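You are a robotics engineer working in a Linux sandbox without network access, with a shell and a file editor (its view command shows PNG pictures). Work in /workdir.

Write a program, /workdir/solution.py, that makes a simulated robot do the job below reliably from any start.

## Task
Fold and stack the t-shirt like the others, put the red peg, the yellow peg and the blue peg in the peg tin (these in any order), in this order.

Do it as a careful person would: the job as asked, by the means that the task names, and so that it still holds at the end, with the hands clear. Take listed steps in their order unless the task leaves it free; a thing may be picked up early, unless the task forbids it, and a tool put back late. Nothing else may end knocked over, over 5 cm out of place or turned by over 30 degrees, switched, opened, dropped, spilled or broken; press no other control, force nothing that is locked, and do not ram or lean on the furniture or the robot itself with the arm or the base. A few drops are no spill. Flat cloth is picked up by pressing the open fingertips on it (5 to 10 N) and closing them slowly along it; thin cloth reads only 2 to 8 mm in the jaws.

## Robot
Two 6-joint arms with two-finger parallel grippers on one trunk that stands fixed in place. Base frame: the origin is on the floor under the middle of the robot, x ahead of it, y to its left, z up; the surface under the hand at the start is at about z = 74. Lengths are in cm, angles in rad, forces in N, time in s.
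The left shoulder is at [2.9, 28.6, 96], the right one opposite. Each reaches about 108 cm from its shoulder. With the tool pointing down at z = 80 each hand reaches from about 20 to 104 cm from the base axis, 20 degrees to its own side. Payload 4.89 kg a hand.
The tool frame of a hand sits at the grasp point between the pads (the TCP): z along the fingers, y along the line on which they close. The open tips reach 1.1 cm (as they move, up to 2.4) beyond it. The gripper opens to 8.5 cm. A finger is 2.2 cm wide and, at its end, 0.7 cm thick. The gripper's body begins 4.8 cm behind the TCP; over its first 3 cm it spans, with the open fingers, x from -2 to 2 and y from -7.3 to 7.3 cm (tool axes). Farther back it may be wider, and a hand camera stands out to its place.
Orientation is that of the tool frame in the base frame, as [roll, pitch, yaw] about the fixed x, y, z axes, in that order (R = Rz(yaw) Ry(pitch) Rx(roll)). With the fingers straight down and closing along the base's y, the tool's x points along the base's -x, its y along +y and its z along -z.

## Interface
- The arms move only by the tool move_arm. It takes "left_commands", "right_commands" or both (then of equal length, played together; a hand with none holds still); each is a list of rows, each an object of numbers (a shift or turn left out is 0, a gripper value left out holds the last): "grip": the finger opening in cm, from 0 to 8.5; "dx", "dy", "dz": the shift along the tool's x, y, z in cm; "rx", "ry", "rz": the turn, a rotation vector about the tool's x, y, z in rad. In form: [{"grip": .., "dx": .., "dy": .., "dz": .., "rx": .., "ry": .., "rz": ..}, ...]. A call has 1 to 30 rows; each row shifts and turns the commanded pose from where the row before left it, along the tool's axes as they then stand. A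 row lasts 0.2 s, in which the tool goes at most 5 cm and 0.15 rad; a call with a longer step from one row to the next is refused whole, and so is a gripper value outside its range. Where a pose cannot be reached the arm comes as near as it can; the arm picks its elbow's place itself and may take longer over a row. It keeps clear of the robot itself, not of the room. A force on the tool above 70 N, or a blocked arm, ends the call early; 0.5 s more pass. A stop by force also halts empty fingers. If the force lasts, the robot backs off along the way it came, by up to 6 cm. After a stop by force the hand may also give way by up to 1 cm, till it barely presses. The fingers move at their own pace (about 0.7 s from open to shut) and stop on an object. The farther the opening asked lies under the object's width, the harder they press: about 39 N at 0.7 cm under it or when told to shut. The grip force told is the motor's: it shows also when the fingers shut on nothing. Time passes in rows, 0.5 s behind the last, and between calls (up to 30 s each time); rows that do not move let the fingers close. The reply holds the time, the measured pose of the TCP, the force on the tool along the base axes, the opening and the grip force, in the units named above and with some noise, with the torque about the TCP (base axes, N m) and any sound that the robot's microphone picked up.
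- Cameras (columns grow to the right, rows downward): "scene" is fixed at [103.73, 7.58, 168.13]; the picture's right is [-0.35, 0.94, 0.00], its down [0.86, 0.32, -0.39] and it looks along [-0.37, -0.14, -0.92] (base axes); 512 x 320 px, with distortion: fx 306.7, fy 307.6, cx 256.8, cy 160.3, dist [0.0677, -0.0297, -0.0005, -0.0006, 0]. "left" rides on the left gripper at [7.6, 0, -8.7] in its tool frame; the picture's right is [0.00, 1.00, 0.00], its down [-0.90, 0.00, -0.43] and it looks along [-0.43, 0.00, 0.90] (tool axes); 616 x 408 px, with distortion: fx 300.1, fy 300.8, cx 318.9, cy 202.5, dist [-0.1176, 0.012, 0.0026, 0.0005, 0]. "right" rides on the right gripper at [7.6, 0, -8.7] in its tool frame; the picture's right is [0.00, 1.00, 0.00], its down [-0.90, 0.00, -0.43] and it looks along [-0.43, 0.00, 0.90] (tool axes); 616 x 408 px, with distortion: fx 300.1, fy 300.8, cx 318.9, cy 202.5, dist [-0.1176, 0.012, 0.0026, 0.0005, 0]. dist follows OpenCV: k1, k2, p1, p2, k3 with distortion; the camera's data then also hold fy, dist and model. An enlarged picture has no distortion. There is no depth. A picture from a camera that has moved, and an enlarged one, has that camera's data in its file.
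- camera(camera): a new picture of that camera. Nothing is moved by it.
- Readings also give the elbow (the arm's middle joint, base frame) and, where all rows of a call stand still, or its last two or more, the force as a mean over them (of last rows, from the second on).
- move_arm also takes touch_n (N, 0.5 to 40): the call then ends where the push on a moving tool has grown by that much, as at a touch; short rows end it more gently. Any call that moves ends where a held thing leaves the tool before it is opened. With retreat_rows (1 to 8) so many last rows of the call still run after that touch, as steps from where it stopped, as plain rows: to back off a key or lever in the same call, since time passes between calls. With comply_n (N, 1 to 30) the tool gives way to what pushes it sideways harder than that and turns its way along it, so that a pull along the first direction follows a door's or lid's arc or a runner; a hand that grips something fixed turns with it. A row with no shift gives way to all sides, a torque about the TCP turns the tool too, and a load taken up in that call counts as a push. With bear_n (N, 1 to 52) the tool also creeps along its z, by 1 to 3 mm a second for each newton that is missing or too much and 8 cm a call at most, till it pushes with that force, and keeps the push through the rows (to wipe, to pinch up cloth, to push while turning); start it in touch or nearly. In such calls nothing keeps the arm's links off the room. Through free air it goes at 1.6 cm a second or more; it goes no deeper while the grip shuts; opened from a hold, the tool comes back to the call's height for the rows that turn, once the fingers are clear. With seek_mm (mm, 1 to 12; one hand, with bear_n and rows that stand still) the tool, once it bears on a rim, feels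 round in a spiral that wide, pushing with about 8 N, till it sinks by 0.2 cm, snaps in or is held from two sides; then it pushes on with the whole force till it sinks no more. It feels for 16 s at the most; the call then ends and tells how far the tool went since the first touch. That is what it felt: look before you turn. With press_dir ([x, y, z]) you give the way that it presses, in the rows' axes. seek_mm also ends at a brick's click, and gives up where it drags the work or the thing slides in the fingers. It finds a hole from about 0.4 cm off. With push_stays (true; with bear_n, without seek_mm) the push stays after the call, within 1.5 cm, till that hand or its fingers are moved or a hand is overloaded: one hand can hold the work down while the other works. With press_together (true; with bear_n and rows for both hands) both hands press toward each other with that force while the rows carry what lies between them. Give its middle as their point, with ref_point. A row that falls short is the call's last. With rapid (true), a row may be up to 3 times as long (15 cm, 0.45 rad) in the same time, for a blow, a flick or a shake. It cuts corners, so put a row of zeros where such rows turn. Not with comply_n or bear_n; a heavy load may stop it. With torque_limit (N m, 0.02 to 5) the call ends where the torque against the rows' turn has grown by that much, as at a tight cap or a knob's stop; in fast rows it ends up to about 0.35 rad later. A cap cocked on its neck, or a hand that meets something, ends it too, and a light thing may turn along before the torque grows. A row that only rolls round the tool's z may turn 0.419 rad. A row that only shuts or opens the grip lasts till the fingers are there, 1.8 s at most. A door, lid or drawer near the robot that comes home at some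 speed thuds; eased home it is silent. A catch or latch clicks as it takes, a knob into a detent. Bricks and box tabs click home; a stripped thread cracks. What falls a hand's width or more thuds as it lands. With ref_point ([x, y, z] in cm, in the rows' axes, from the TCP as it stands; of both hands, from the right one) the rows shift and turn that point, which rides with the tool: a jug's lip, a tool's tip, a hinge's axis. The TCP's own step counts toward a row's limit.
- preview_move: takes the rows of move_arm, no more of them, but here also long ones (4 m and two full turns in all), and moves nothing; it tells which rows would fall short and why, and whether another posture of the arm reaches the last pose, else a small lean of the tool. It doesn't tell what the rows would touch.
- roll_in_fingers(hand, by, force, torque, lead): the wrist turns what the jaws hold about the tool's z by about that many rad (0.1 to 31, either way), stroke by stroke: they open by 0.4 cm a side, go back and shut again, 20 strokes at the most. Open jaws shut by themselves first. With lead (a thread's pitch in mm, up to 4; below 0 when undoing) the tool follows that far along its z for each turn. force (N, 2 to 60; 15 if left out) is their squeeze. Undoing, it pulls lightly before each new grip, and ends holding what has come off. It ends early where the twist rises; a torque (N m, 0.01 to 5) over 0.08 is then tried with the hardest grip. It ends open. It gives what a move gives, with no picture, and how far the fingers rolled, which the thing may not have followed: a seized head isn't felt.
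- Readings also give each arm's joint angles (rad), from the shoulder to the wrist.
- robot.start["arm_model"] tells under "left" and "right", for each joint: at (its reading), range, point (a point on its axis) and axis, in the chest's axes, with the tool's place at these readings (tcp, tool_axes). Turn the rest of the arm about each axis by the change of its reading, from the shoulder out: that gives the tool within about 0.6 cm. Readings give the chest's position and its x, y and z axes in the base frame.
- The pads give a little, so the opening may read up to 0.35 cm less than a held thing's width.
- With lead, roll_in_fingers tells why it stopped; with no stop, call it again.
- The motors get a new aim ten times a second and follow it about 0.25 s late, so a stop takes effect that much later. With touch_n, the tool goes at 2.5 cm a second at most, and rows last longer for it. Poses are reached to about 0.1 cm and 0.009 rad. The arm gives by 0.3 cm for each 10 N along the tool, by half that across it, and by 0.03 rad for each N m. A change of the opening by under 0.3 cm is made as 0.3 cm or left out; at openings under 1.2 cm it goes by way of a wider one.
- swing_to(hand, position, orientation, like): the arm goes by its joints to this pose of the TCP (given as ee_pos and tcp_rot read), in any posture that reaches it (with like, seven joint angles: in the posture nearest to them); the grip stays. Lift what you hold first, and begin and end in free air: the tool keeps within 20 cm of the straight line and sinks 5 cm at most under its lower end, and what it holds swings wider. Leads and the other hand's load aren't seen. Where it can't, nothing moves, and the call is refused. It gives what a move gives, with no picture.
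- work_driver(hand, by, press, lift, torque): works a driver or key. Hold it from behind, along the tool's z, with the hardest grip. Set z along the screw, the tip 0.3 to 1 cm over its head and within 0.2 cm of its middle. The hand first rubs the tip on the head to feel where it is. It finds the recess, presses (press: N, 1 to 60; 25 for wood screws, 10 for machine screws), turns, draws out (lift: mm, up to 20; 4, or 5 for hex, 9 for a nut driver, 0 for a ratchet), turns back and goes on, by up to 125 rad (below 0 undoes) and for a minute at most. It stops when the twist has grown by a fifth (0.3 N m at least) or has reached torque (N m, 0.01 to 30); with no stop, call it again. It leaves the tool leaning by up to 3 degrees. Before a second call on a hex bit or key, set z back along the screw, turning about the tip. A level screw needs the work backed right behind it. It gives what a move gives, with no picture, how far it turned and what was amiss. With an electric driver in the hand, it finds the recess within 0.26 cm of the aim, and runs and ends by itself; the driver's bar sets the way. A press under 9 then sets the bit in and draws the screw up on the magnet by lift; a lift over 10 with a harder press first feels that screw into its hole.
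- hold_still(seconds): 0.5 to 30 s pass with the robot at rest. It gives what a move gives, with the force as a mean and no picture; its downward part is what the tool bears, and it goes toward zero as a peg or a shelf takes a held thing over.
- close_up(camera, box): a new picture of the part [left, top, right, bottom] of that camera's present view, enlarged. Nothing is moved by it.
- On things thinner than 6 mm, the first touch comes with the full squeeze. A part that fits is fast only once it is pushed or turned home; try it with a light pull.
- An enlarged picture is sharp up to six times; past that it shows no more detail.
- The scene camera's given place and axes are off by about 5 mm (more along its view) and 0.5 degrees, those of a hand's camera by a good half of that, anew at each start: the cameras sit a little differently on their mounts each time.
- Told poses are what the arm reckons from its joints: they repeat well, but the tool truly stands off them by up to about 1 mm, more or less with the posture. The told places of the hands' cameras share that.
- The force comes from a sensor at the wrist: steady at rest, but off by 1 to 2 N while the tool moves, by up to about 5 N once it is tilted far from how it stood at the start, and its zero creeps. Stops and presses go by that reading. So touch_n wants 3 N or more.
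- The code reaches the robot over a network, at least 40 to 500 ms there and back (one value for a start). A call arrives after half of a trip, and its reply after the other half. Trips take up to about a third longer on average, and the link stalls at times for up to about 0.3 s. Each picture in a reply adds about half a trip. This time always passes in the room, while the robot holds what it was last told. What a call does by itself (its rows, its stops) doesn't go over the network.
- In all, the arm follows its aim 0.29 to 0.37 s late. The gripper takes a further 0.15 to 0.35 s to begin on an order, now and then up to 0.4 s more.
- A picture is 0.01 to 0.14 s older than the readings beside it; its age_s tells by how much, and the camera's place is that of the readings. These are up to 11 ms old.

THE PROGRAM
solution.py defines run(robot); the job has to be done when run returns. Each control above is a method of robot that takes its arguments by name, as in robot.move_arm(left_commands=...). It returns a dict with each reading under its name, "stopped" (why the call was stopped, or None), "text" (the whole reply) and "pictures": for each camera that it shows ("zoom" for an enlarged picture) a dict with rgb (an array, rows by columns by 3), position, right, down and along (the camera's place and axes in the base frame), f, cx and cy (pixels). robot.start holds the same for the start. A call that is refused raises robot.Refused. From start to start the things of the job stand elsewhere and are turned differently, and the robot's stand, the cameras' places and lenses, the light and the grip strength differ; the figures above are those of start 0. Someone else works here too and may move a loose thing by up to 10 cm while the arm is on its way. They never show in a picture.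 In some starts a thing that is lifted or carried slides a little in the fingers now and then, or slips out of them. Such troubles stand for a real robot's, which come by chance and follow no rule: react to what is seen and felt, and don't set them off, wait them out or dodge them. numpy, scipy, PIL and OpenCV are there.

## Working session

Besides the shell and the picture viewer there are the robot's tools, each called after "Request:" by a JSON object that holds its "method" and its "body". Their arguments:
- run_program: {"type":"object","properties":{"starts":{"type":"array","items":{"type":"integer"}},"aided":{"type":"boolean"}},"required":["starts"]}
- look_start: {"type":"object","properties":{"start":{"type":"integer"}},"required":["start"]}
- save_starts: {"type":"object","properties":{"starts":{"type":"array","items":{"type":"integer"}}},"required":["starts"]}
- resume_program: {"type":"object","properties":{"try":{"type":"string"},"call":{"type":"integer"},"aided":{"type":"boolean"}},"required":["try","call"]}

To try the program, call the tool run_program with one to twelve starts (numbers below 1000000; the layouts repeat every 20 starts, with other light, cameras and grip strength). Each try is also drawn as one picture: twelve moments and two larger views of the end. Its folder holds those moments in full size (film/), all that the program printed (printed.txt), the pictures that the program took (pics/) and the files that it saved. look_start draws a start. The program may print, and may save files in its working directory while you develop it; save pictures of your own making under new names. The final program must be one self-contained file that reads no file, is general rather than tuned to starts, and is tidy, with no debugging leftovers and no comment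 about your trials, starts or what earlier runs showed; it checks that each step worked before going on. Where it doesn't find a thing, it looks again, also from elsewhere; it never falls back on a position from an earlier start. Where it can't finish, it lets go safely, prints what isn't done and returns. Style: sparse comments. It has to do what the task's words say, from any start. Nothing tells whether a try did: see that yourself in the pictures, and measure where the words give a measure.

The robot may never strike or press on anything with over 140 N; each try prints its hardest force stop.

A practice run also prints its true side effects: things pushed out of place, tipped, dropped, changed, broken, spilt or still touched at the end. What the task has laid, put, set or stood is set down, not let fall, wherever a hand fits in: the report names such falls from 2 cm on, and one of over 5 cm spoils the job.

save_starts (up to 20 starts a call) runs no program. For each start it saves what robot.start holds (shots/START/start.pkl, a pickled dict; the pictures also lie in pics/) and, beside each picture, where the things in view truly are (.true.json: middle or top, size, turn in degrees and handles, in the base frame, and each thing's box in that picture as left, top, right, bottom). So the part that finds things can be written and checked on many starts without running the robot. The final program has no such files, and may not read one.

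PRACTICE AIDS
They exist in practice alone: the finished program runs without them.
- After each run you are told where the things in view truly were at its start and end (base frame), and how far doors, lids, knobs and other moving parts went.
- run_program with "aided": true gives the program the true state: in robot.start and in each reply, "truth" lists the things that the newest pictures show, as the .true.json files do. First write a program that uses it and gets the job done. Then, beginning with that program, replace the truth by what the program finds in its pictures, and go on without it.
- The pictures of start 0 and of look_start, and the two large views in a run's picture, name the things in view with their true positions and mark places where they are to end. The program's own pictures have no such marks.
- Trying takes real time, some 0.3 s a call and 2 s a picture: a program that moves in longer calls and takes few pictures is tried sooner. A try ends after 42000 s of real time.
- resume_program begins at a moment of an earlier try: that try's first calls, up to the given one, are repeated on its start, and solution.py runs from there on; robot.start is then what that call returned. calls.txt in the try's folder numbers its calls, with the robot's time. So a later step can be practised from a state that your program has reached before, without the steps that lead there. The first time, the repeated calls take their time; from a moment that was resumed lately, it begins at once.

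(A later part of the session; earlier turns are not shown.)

View /workdir/v/a.png

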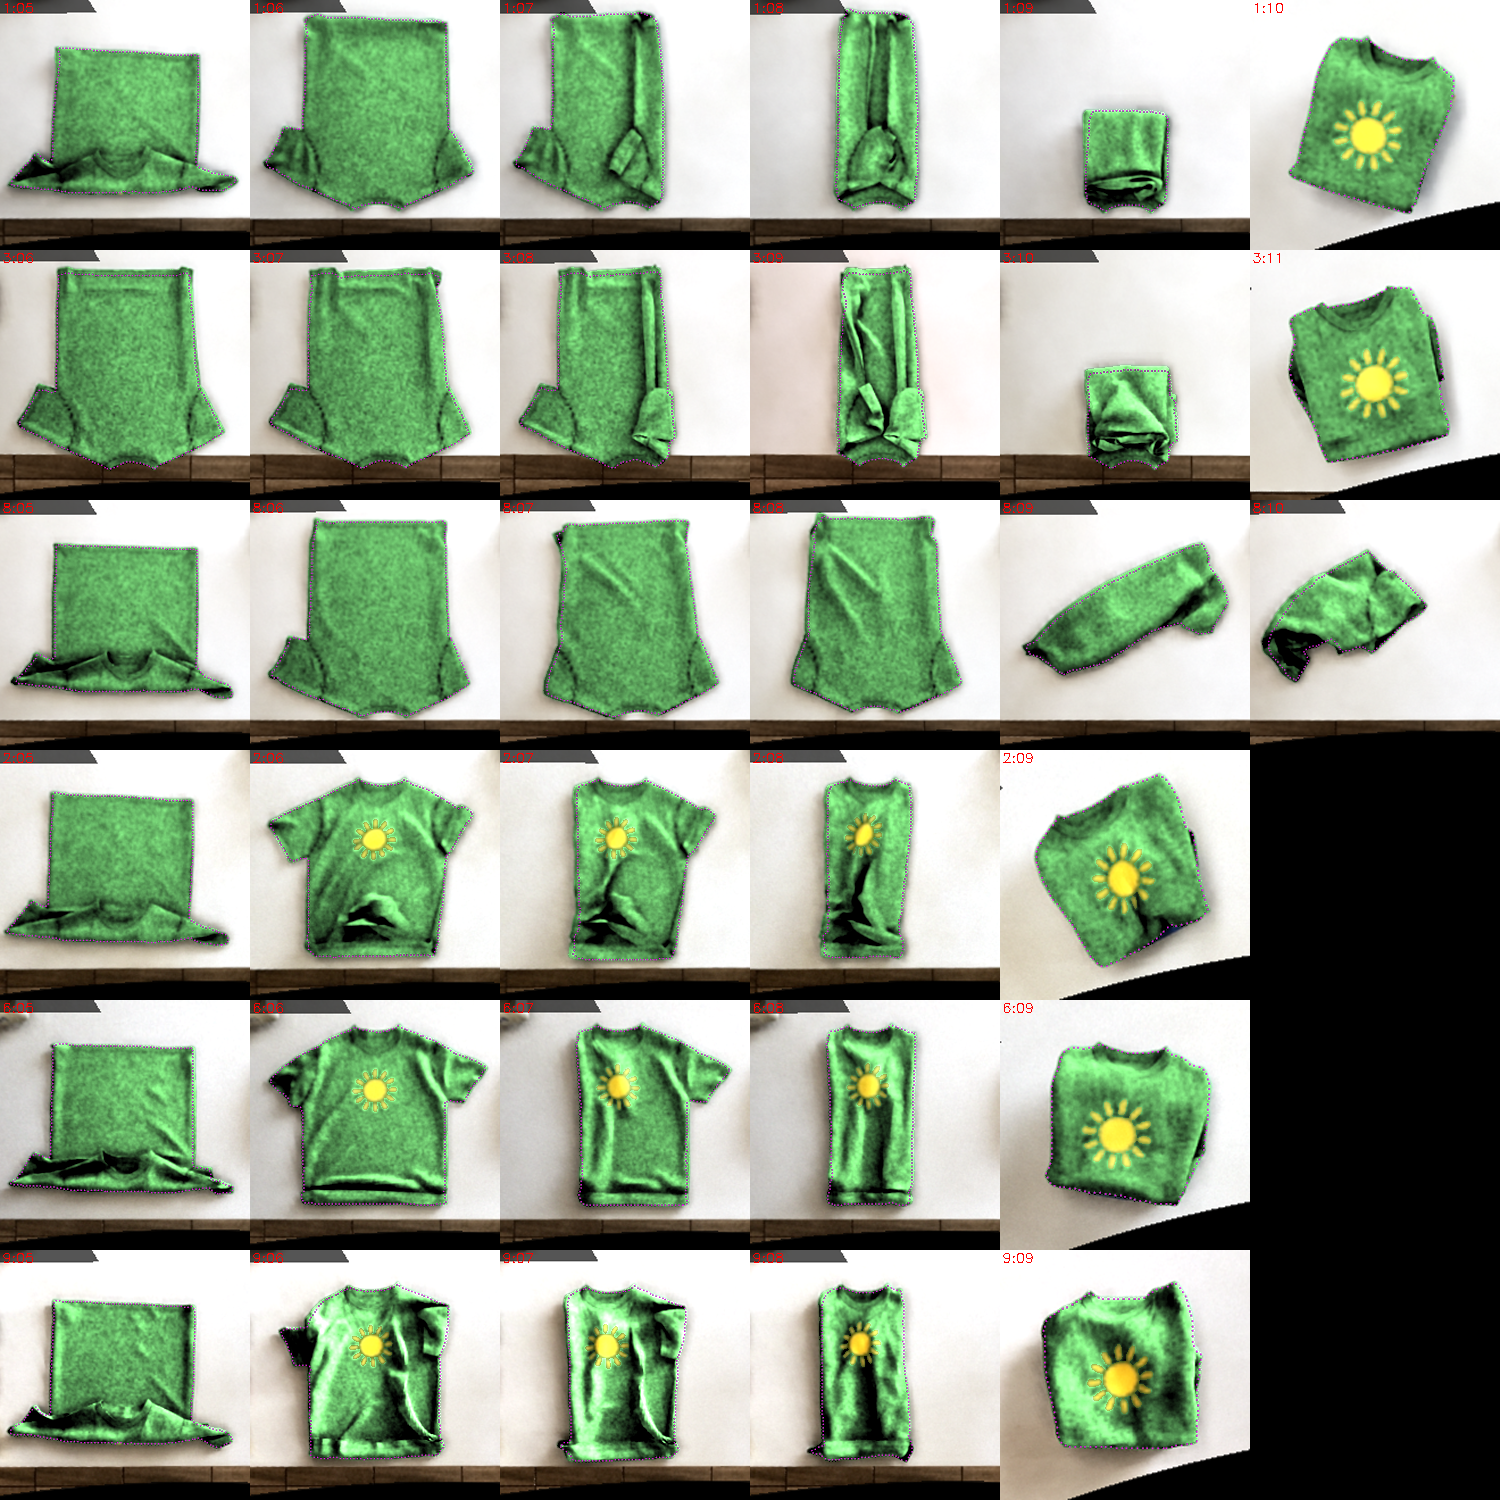

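View /workdir/v/b.png

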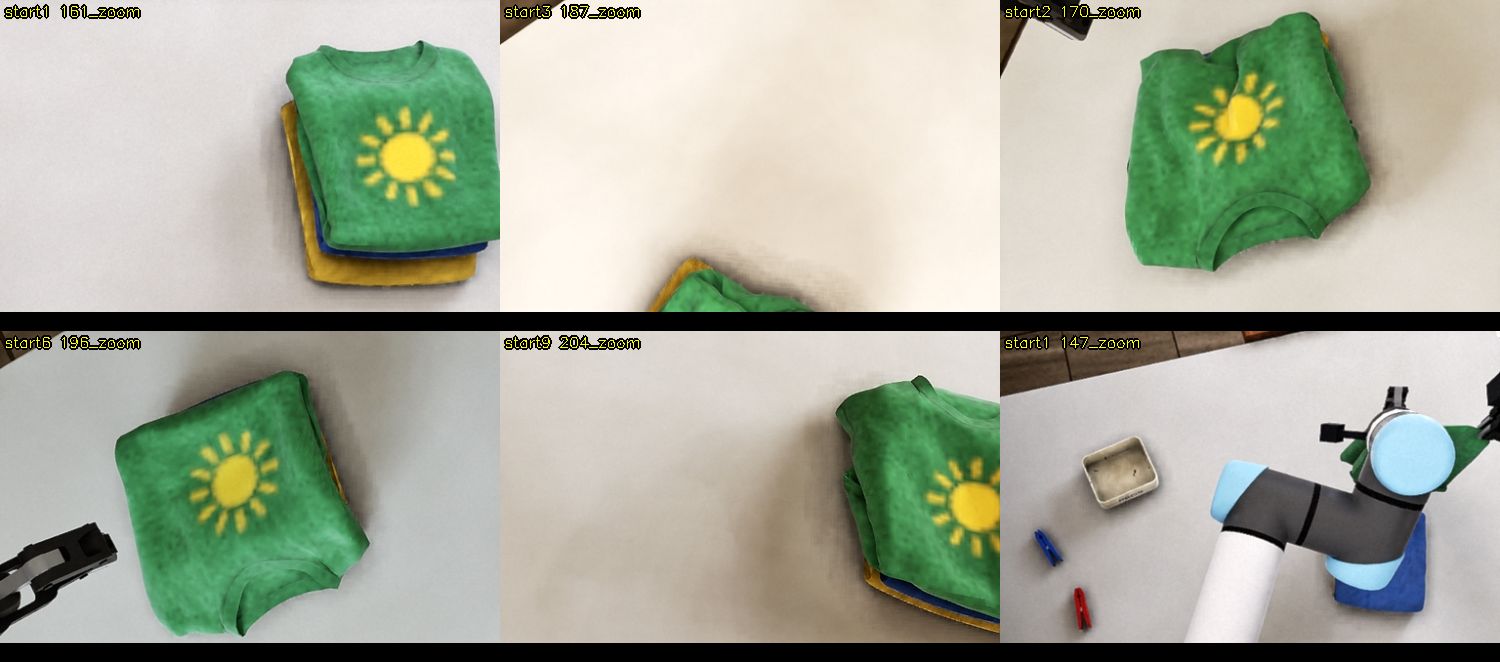

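```bash
cd /workdir; ls; cat dev/cfg.py; cat dev/build.py; cat src/a_motion.py
```

```text
dev
pics
runs
shots
solution.py
src
src_008
start0
v
VARIANTS={2:dict(style="tuck"),
 8:dict(),
 9:dict(style="tuck",unpinch=False,tuck_drag=(4.0,2.0),tuck_lean=0.9,stretch=0.7),
 1:dict(hem_along=False,fold_deep=1.5,fold_gap=3.2,fold_in=-0.6,fold_lean=0.8),
 3:dict(unpinch=False,fold_deep=1.5,fold_u=4.0,fold_lean=0.3),
 6:dict(style="tuck",hem_along=False,tuck_gap=2.9,tuck_high=13.5,tuck_drag=(2.0,0.0),tuck_lean=0.5)}
STOP=(900,6600)
EXTRA=''
import sys,pickle,numpy as np,os
os.chdir('/workdir')
cfg={}
exec(open('dev/cfg.py').read(),cfg)
src=''.join(open(f'src/{n}.py').read() for n in ['a_motion','b_vision','c_job','d_cloth'])
S=[]
for n in range(20):
    s=pickle.load(open(f'shots/{n}/start.pkl','rb')); S.append([round(float(v),1) for v in list(s['left_ee_pos'])+list(s['right_ee_pos'])])
h=open('dev/hook.py').read().replace('%STARTS%',repr(S)).replace('%VARIANTS%',repr(cfg['VARIANTS'])).replace('%STOP%',repr(cfg['STOP']))
open('solution.py','w').write(src+cfg.get('EXTRA','')+h)
"""Fold the t-shirt, lay it on the pile, then put the three pegs in their tin."""
import itertools
import math

import cv2
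import numpy as np
from scipy import ndimage, optimize
from scipy.spatial.transform import Rotation

TABLE = 74.0
HANDS = ("left", "right")
SIDE = {"left": 1, "right": -1}
OTHER = {"left": "right", "right": "left"}
OPEN = 8.5
TIP = 2.4          # shut fingertips beyond the TCP
STIFFNESS = 33.0   # N per cm along the tool
REACH = 80.0       # shoulder to first wrist joint, short of the straight arm


class GiveUp(Exception):
    pass


def unit(v):
    v = np.asarray(v, float)
    return v / max(np.linalg.norm(v), 1e-9)


def heading(a):
    return np.array([math.cos(a), math.sin(a)])


def angle(v):
    return math.atan2(v[1], v[0])


def perp(v):
    return np.array([-v[1], v[0]], float)


def wrap(a):
    return (a + math.pi) % (2 * math.pi) - math.pi


def dist(a, b):
    return float(np.linalg.norm(np.subtract(a, b)))


# A pose is [x, y, z, yaw, lean x, lean y]: the place of the shut fingertips, the turn about the
# vertical (at 0 the jaws close along y) and the way in which the fingers point off the vertical.

def pose(xy, z, yaw, lean=(0.0, 0.0)):
    return np.array([xy[0], xy[1], z, yaw, lean[0], lean[1]], float)


def raised(p, dz):
    return p + [0, 0, dz, 0, 0, 0]


def shifted(p, xy):
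    return p + [*xy, 0, 0, 0, 0]


def tool_frame(p):
    c, s = math.cos(p[3]), math.sin(p[3])
    R = cv2.Rodrigues(np.array([p[5], -p[4], 0.0]))[0] @ np.array([[-c, -s, 0], [-s, c, 0], [0, 0, -1.0]])
    return p[:3] - TIP * R[:, 2], R


def pose_of(tcp, R, near_yaw):
    lean = unit(R[:2, 2]) * math.acos(np.clip(-R[2, 2], -1, 1))
    upright = cv2.Rodrigues(np.array([-lean[1], lean[0], 0.0]))[0] @ R
    yaw = near_yaw + wrap(angle(-upright[:2, 0]) - near_yaw)
    return np.r_[tcp + TIP * R[:, 2], yaw, lean]


def shoulder(hand):
    return np.array([6.0, 42.0 * SIDE[hand], 96.0])


def outward(hand, xy):
    return unit(np.asarray(xy[:2]) - shoulder(hand)[:2])


def reaches(hand, p):
    tcp, R = tool_frame(p)
    w = tcp - 24.2 * R[:, 2] - shoulder(hand)
    r = math.sqrt(max(w[0] ** 2 + w[1] ** 2 - 13.4 ** 2, 1.0))
    a = angle(w) + SIDE[hand] * math.atan2(13.4, r)
    k = np.cross(R[:, 2], [-math.sin(a), math.cos(a), 0])
    if np.linalg.norm(k) < 0.35 or abs(p[3] - a) > 2.7:
        return False
    k = unit(k)
    return 22 < math.hypot(r - 10 * k[:2] @ heading(a), w[2] - 10 * k[2]) < REACH


def leaning(hand, xy, z, yaw, lean=(0.0, 0.0)):
    """The pose, with its lean given up for one away from the shoulder as far as the reach asks for."""
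    for more in np.arange(0, 1.0, 0.025):
        p = pose(xy, z, yaw, np.multiply(lean, max(1 - 4 * more, 0)) + more * outward(hand, xy))
        if reaches(hand, p):
            break
    return p


def level(hand, xy, z, yaw, play=0.0, tilt=0.0):
    """The nearest pose in reach with both fingertips at one height, turned by play at most; or None."""
    options = itertools.product(np.arange(-play, play + 0.01, 0.1), np.arange(-0.8, 0.81, 0.05))
    for turn, lean in sorted(options, key=lambda o: 1.5 * abs(o[0]) + abs(o[1] - tilt)):
        p = pose(xy, z + 1.1 * abs(math.sin(lean)), yaw + turn, lean * heading(yaw + turn))
        if reaches(hand, p) and reaches(hand, raised(p, 8)):
            return p
    return None


def closing(hand, way, turn=0.0):
    """The easier yaw at which the jaws close along way, for a hand that is to turn by turn afterwards."""
    easy = -0.45 * SIDE[hand] - turn / 2
    return easy + wrap(2 * (angle(way) - math.pi / 2 - easy)) / 2


def backed(p, by):
    return p - np.r_[by * tool_frame(p)[1][:, 2], 0, 0, 0]


def shortfall(gap):
    """How far the fingertips stand back at this opening."""
    return 1.3 * (gap / OPEN) ** 2


def camera_axes(picture):
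    return np.array([picture["right"], picture["down"], picture["along"]], float)


class Arms:
    def __init__(self, robot):
        self.robot = robot
        self.reply = robot.start
        self.aim = {h: self.measured(h, 0.0) for h in HANDS}
        self.mounts = {}
        for h in HANDS:
            (tcp, R), picture = self.frame(h), robot.start["pictures"][h]
            self.mounts[h] = R.T @ (picture["position"] - tcp), camera_axes(picture) @ R

    def frame(self, hand):
        return (np.array(self.reply[hand + "_ee_pos"], float),
                Rotation.from_euler("xyz", self.reply[hand + "_tcp_rot"]).as_matrix())

    def measured(self, hand, near_yaw=None):
        return pose_of(*self.frame(hand), self.aim[hand][3] if near_yaw is None else near_yaw)

    def gap(self, hand):
        return self.reply[hand + "_finger_gap"]

    def look(self, hand):
        reply = self.robot.camera(camera=hand)
        note("look", hand, reply=reply)
        picture = reply["pictures"][hand]
        offset, axes = self.mounts[hand]
        R = camera_axes(picture).T @ axes
        tool = np.array(picture["position"]) - R @ offset, R
        self.aim[hand] = np.r_[pose_of(*tool, 0.0)[:3], self.aim[hand][3:]]
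        return View(picture, tool, self.gap(hand))

    def bearing(self, hand, push):
        """Takes the commanded place from the reading of a hand at rest that pushes with this force."""
        self.aim[hand] = np.r_[backed(self.measured(hand), -push / STIFFNESS)[:3], self.aim[hand][3:]]

    def move(self, *legs, **options):
        """Plays legs in turn and tells whether they ran to their end. A leg gives poses by hand, and may
        give a grip (set as it begins), a step (cm a row) and a least number of rows."""
        hands = [h for h in HANDS if any(h in leg for leg in legs)]
        here = {h: self.aim[h] for h in hands}
        track = []
        for leg in legs:
            to = {h: here[h] if leg.get(h) is None else leg[h] for h in hands}
            step = leg.get("step", 4.5)
            turn = 0.13 if step <= 4.5 else 0.36
            n = max(leg.get("rows", 1), *(math.ceil(max(
                (dist(to[h][:3], here[h][:3]) + TIP * dist(to[h][4:], here[h][4:])) / step,
                (abs(to[h][3] - here[h][3]) + dist(to[h][4:], here[h][4:])) / turn)) for h in hands))
            for i in range(1, n + 1):
                track.append({h: (here[h] + (to[h] - here[h]) * i / n,
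                                  leg.get("grip") if i == 1 and h in leg else None) for h in hands})
            here = to
        size = math.ceil(len(track) / math.ceil(len(track) / 30))
        return all(self._play(track[i:i + size], hands, options) for i in range(0, len(track), size))

    def _play(self, track, hands, options):
        args = dict(options)
        for h in hands:
            rows = args[h + "_commands"] = []
            at, R = tool_frame(self.aim[h])
            for p, grip in (t[h] for t in track):
                to, S = tool_frame(p)
                shift, turn = R.T @ (to - at), Rotation.from_matrix(R.T @ S).as_rotvec()
                if np.linalg.norm(shift) > 4.9 or np.linalg.norm(turn) > 0.147:
                    args["rapid"] = True
                rows.append(dict(zip(("dx", "dy", "dz", "rx", "ry", "rz"), map(float, np.r_[shift, turn]))))
                if grip is not None:
                    rows[-1]["grip"] = float(grip)
                at, R = to, S
        self.reply = self.robot.move_arm(**args)
        note("move", len(track), {h: track[-1][h][0] for h in hands}, reply=self.reply)
        stopped = bool(self.reply["stopped"])
        for h in hands:
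            wanted = track[-1][h][0]
            now = self.measured(h, wanted[3] if not stopped else (wanted[3] + self.aim[h][3]) / 2)
            short = dist(now[:2], wanted[:2]) > 0.8 or abs(now[2] - wanted[2]) > 2.2
            self.aim[h] = now if stopped or short else wanted
        return not stopped
```

```bash
cd /workdir; cat src/b_vision.py
```

```text
# Seeing

SHIRT_OUTLINE = np.array([(0, 0), (0, 15), (22.8, 15), (21.2, 18), (29.2, 24.1), (36.7, 13.9), (40, 6), (41, 5.2),
                          (39.3, 2.5), (39, 0)])   # half of it: up from the hem, out from the middle
TIN = np.array([13.0, 11.0, 4.5])
PEGS = ("red", "yellow", "blue")


class View:
    """A hand camera's picture, scaled so that the table top is white."""

    def __init__(self, picture, tool, gap):
        self.tool, self.gap = tool, gap
        self.at = np.array(picture["position"], float)
        self.axes = camera_axes(picture)
        self.focal = np.array([picture["f"], picture.get("fy", picture["f"])])
        self.centre = np.array([picture["cx"], picture["cy"]])
        self.lens = np.array(picture.get("dist", np.zeros(5)), float)
        rgb = picture["rgb"].astype(np.float32)
        px = rgb[::4, ::4].reshape(-1, 3)
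        pale = px.min(1)
        lo, hi = np.percentile(pale, [80, 95])
        self.rgb = rgb / np.median(px[(pale >= lo) & (pale <= hi)], axis=0)

    def sample(self, points):
        """Colours at an array of places, and where the picture shows them clear of the fingers."""
        ray = (points - self.at).astype(np.float32)
        q = ray @ self.axes.T.astype(np.float32)
        depth = np.maximum(q[..., 2], 1e-2)
        x, y = q[..., 0] / depth, q[..., 1] / depth
        r2 = np.minimum(x * x + y * y, 3.0)
        k1, k2, p1, p2, k3 = self.lens
        g = 1 + r2 * (k1 + r2 * (k2 + r2 * k3))
        u = (x * g + 2 * p1 * x * y + p2 * (r2 + 2 * x * x)) * self.focal[0] + self.centre[0]
        v = (y * g + p1 * (r2 + 2 * y * y) + 2 * p2 * x * y) * self.focal[1] + self.centre[1]
        rows, cols = self.rgb.shape[:2]
        seen = (r2 < 2.4) & (u > 1) & (u < cols - 2) & (v > 1) & (v < rows - 2)
        tcp, R = self.tool
        eye, d = R.T @ (self.at - tcp), ray @ R.astype(np.float32)
        tips = TIP - shortfall(self.gap) + 0.7
        for plane, end, free in ((1.3, tips, 0.5), (-1.3, tips, 0.5), (2.2, -1.5, 1.3), (2.2, -4.0, 9.0)):
            t = (plane - eye[0]) / np.minimum(d[..., 0], -1e-3)
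            seen &= (eye[2] + t * d[..., 2] > end) | (np.abs(eye[1] + t * d[..., 1]) < self.gap / 2 - free)
        return cv2.remap(self.rgb, u.astype(np.float32), v.astype(np.float32), cv2.INTER_LINEAR), seen


class Grid:
    """A raster on the table: rows run along x, columns along y."""

    def __init__(self, centre, half, cell):
        self.cell = cell
        self.origin = np.asarray(centre[:2], float) - half
        shape = np.round(2 * np.broadcast_to(half, 2) / cell).astype(int) + 1
        self.xy = self.origin + cell * np.indices(shape).transpose(1, 2, 0)
        self.samples = {}

    def sample(self, view, z):
        if (view, z) not in self.samples:
            self.samples[view, z] = view.sample(np.dstack([self.xy, np.full(self.xy.shape[:2], z)]))
        return self.samples[view, z]

    def index(self, xy):
        return (np.asarray(xy) - self.origin) / self.cell

    def read(self, field, xy):
        return ndimage.map_coordinates(field, self.index(xy).reshape(-1, 2).T, order=1, mode="nearest")

    def agreed(self, views, z, test):
        """Cells that pass the test in every view that shows them, and cells that some view shows."""
        shown = np.zeros(self.xy.shape[:2], bool)
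        passed = ~shown
        for view in views:
            rgb, seen = self.sample(view, z)
            passed &= test(*rgb.transpose(2, 0, 1)) | ~seen
            shown |= seen
        return passed & shown, shown

    def disc(self, radius):
        n = 2 * max(round(radius / self.cell), 1) + 1
        return cv2.getStructuringElement(cv2.MORPH_ELLIPSE, (n, n))

    def morph(self, mask, how, radius):
        return cv2.morphologyEx(mask.astype(np.uint8), how, self.disc(radius)) > 0

    def blobs(self, mask, least_area):
        count, labels, stats, _ = cv2.connectedComponentsWithStats(mask.astype(np.uint8))
        order = sorted(range(1, count), key=lambda i: -stats[i, 4])
        return [labels == i for i in order if stats[i, 4] * self.cell ** 2 >= least_area]


COLOURS = {
    "green": lambda r, g, b: (g > 1.3 * r + 0.01) & (g > 1.2 * b + 0.01),
    "blue": lambda r, g, b: (b > 1.6 * r + 0.02) & (b > 1.25 * g + 0.02),
    "red": lambda r, g, b: (r > 2.6 * g + 0.03) & (r > 2.4 * b + 0.03),
    "yellow": lambda r, g, b: (g > 1.9 * b + 0.06) & (r > 0.95 * g) & (r < 1.6 * g),
    "pale": lambda r, g, b: (np.minimum(np.minimum(r, g), b) > 0.45) & (np.abs(r - b) < 0.2 * g),
}


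def is_shirt(r, g, b):
    return COLOURS["green"](r, g, b) | ((g > 1.6 * b + 0.04) & (r < 1.3 * g))


class Box:
    """A rectangle on the table with its length along axis."""

    def __init__(self, centre, axis, length, width, top=TABLE):
        self.centre, self.axis = np.array(centre, float), unit(axis)
        self.length, self.width, self.top = length, width, top

    @classmethod
    def around(cls, points):
        centre, size, turn = cv2.minAreaRect(points.astype(np.float32))
        axis = heading(math.radians(turn))
        return cls(centre, axis if size[0] > size[1] else perp(axis), max(size), min(size))

    def local(self, xy):
        return (np.asarray(xy) - self.centre) @ np.array([self.axis, perp(self.axis)]).T

    def at(self, along, across=0.0):
        return self.centre + np.multiply.outer(along, self.axis) + np.multiply.outer(across, perp(self.axis))

    def corners(self):
        return self.at(np.array([1, 1, -1, -1]) * self.length / 2, np.array([1, -1, -1, 1]) * self.width / 2)

    def distance(self, xy):
        return np.linalg.norm(np.maximum(np.abs(self.local(xy)) - [self.length / 2, self.width / 2], 0), axis=-1)

    def moved(self, centre, axis=None):
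        return Box(centre, self.axis if axis is None else axis, self.length, self.width, self.top)


def find_table(grid, views):
    """The x of the near edge and the y of the left one."""
    pale = np.zeros(grid.xy.shape[:2], bool)
    for view in views:
        pale |= grid.agreed([view], TABLE, COLOURS["pale"])[0]
    found = grid.blobs(grid.morph(pale, cv2.MORPH_OPEN, 1.5), 2000)
    if not found:
        return None
    top = found[0]
    near = np.median(np.where(top, grid.xy[..., 0], np.inf).min(0)[top.any(0)])
    rows = top.any(1) & (grid.xy[:, 0, 0] < near + 50)
    return float(near), float(np.percentile(np.where(top, grid.xy[..., 1], -np.inf).max(1)[rows], 75))


def find_peg(grid, views, colour, allowed):
    mask = grid.agreed(views, TABLE + 1.0, COLOURS[colour])[0]
    best = None
    for blob in grid.blobs(grid.morph(mask, cv2.MORPH_CLOSE, 0.4), 3.0):
        points = grid.xy[blob]
        middle = points.mean(0)
        axis = np.linalg.eigh(np.cov(points.T))[1][:, 1]
        local = (points - middle) @ np.array([axis, perp(axis)]).T
        length, width = np.ptp(local, axis=0)
        if 4.5 < length < 10 and 0.7 < width < 3.8 and allowed(middle):
            peg = Box(middle + axis * (local[:, 0].max() + local[:, 0].min()) / 2, axis, length, 2.1)
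            if best is None or abs(length - 8) < abs(best.length - 8):
                best = peg
    return best


def find_tin(grid, views, table):
    """Matches the tin's light rim, with the darker and yellower inside that it bounds."""
    layers = []
    for view in views:
        rgb, seen = grid.sample(view, TABLE + TIN[2])
        r, g, b = np.log(rgb + 0.05).transpose(2, 0, 1)
        behind = grid.xy + (grid.xy - view.at[:2]) * TIN[2] / (view.at[2] - TABLE - TIN[2])
        seen = seen & (table.distance(behind) == 0)
        usable = (seen & (g > -1.6) & (np.abs(r - g) < 0.35) & (np.abs(g - b) < 0.8)).astype(np.float32)
        layers.append((g * usable, np.clip(g - b, 0, 0.25) * usable, usable))
    n = round(10 / grid.cell)
    offsets = (np.indices((2 * n + 1, 2 * n + 1)).transpose(1, 2, 0) - n) * grid.cell
    best = (0.0, None)
    for turn in np.arange(0, math.pi, math.pi / 36):
        local = Box((0, 0), heading(turn), 0, 0).local(offsets)
        q = np.abs(local) - TIN[:2] / 2 + 1.2
        depth = np.linalg.norm(np.maximum(q, 0), axis=2) + np.minimum(q.max(2), 0) - 1.2
        bands = [np.exp(-((depth + 0.15) / 0.25) ** 2), np.exp(-((depth + 0.9) / 0.35) ** 2),
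                 depth < -1, (depth > 1) & (depth < 3)]
        bands = [(band / band.sum()).astype(np.float32) for band in bands]
        total = count = 0
        for light, yellow, usable in layers:
            cover = [cv2.filter2D(usable, -1, band) for band in bands]
            rim, wall, inside, around = (cv2.filter2D(image, -1, band) / np.maximum(c, 0.05)
                                         for image, band, c in zip((light, light, yellow, yellow), bands, cover))
            whole = (cover[0] > 0.8) & (cover[1] > 0.55) & (cover[2] > 0.15) & (cover[3] > 0.3)
            total = total + whole * (rim - wall + inside - around)
            count = count + whole
        score = total / np.maximum(count, 1)
        cell = np.unravel_index(np.argmax(score), score.shape)
        if score[cell] > best[0]:
            best = (score[cell], Box(grid.xy[cell], heading(turn), TIN[0], TIN[1], TABLE + TIN[2]))
    note("tin score", best[0])
    return best[1] if best[0] > 0.12 else None


def find_pile(grid, views, top):
    """The top shirt of the pile, with the axis toward its collar."""
    mask, shown = grid.agreed(views, top, COLOURS["blue"])
    found = grid.blobs(grid.morph(mask, cv2.MORPH_OPEN, 0.4), 150)
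    if not found:
        return None
    points = grid.xy[ndimage.binary_fill_holes(found[0])]
    pile = Box.around(points)
    along = pile.local(points)[:, 0]
    # The shoulders slope, so the collar's end is the emptier one.
    if np.sum(along > pile.length / 2 - 1.5) > np.sum(along < 1.5 - pile.length / 2):
        pile.axis = -pile.axis
    pile.top = top
    return pile


class Cloth:
    """The shirt's outline as it lies."""

    def __init__(self, grid, mask, sun):
        self.grid, self.mask = grid, mask
        self.points = grid.xy[mask]
        self.area = len(self.points) * grid.cell ** 2
        self.centre = self.points.mean(0)
        self.print_area = np.sum(sun & mask) * grid.cell ** 2
        self.depth = (ndimage.distance_transform_edt(mask) - ndimage.distance_transform_edt(~mask)
                      - (mask - 0.5)) * grid.cell
        line = max(cv2.findContours(mask.astype(np.uint8), cv2.RETR_EXTERNAL, cv2.CHAIN_APPROX_NONE)[0], key=len)
        line = ndimage.gaussian_filter1d(grid.origin + line[:, 0, ::-1] * grid.cell, 1.0, axis=0, mode="wrap")
        run = np.r_[0, np.cumsum(np.linalg.norm(np.diff(line, axis=0), axis=1))]
        self.edge = np.stack([np.interp(np.arange(0, run[-1], 0.25), run, c) for c in line.T], 1)

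    @classmethod
    def find(cls, grid, views, z=TABLE + 0.4):
        green, shown = grid.agreed(views, z, COLOURS["green"])
        found = grid.blobs(grid.morph(green, cv2.MORPH_CLOSE, 0.5), 80)
        if not found:
            return None
        hull = np.zeros(green.shape, np.uint8)
        cv2.fillConvexPoly(hull, cv2.convexHull(np.argwhere(found[0])[:, ::-1].astype(np.int32)), 1)
        mask = found[0] | (grid.agreed(views, z, is_shirt)[0] & (hull > 0))
        mask = ndimage.binary_fill_holes(grid.morph(mask, cv2.MORPH_CLOSE, 0.4))
        cloth = cls(grid, grid.blobs(grid.morph(mask, cv2.MORPH_OPEN, 0.25), 1)[0],
                    grid.agreed(views, z, COLOURS["yellow"])[0])
        cloth.unseen = grid.xy[grid.morph(cloth.mask, cv2.MORPH_DILATE, 0.75) & ~shown]
        return cloth

    def inside(self, xy):
        """How deep places lie inside the outline; below 0 outside it."""
        return self.grid.read(self.depth, xy)

    def tip(self, score):
        """The place on the outline that scores best, and the way it points."""
        end = self.edge[score > score.max() - 0.25]
        end = end[np.linalg.norm(end - self.edge[np.argmax(score)], axis=1) < 3].mean(0)
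        near = self.points[np.linalg.norm(self.points - end, axis=1) < 4]
        return end, unit(end - near.mean(0))

    def farthest(self, xy):
        return self.tip(np.linalg.norm(self.edge - xy, axis=1))

    def extreme(self, way, near=None, within=5.0):
        score = self.edge @ unit(way)
        if near is not None:
            score = score - 5 * np.maximum(np.linalg.norm(self.edge - near, axis=1) - within, 0)
        return self.tip(score)

    def corners(self, span=3.5, widest=2.3):
        """Indices and angles of the outline's convex corners."""
        k = round(span / 0.25)
        a, b = np.roll(self.edge, k, 0) - self.edge, np.roll(self.edge, -k, 0) - self.edge
        opening = np.arccos(np.clip((a * b).sum(1) / np.linalg.norm(a, axis=1) / np.linalg.norm(b, axis=1), -1, 1))
        opening[self.inside(self.edge + (a + b) / 3) < 0] = math.pi
        sharpest = opening <= ndimage.minimum_filter1d(opening, 2 * k + 1, mode="wrap")
        return [(i, opening[i]) for i in np.flatnonzero(sharpest & (opening < widest))]

    def hem(self):
        """The hem's corners and the way up the body: a straight edge of its length between two square corners."""
        best, n = (1.8, None), len(self.edge)
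        for (i, _), (j, _) in itertools.permutations(self.corners(), 2):
            a, b = self.edge[i], self.edge[j]
            width = dist(a, b)
            if not 24.5 < width < 32.5 or (j - i) % n * 0.25 > width + 6:
                continue
            along = unit(b - a)
            up = perp(along) * np.sign(perp(along) @ (self.centre - a))
            bow = np.abs((self.edge[np.arange(i, i + (j - i) % n) % n] - a) @ up).max()
            sides = [self.edge[(i - np.arange(12, 52, 4)) % n] - a, self.edge[(j + np.arange(12, 52, 4)) % n] - b]
            skew = max(np.abs(np.arctan2(s @ along, s @ up)).mean() for s in sides)
            cost = bow / 2.5 + skew / 0.4 + abs(width - 29.3) / 5
            if cost < 3: note("hem candidate", a, b, round(width, 1), round(bow, 1), round(skew, 2), round(cost, 2))
            if cost < best[0]:
                best = (cost, (a, b, up))
        return best[1]

    def fit_shirt(self, hem):
        """The frame of the spread shirt (origin in the hem's middle, axis up the body) and what is amiss."""
        a, b, up = hem
        half = np.concatenate([np.linspace(p, q, max(round(dist(p, q)), 1), endpoint=False)
                               for p, q in zip(SHIRT_OUTLINE, SHIRT_OUTLINE[1:])])
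        body = half[(half[:, 0] < 18) | (half[:, 1] < 12)]
        body = np.vstack([body, body * [1, -1]])

        def frame(v):
            return Box(v[:2], heading(v[2] / 20), 0, 0)

        def misfit(v):
            return self.inside(frame(v).at(*body.T))

        start = np.r_[(a + b) / 2, 20 * angle(up)]
        v = optimize.least_squares(misfit, start, loss="soft_l1", f_scale=0.5, diff_step=None, x_scale=1.0).x
        shirt = frame(v)
        local = shirt.local(self.points)
        sleeves = [np.sum((local[:, 0] > 15) & (s * local[:, 1] > 15.5)) * self.grid.cell ** 2 for s in (1, -1)]
        return shirt, float(np.percentile(np.abs(misfit(v)), 92)), min(sleeves)
```

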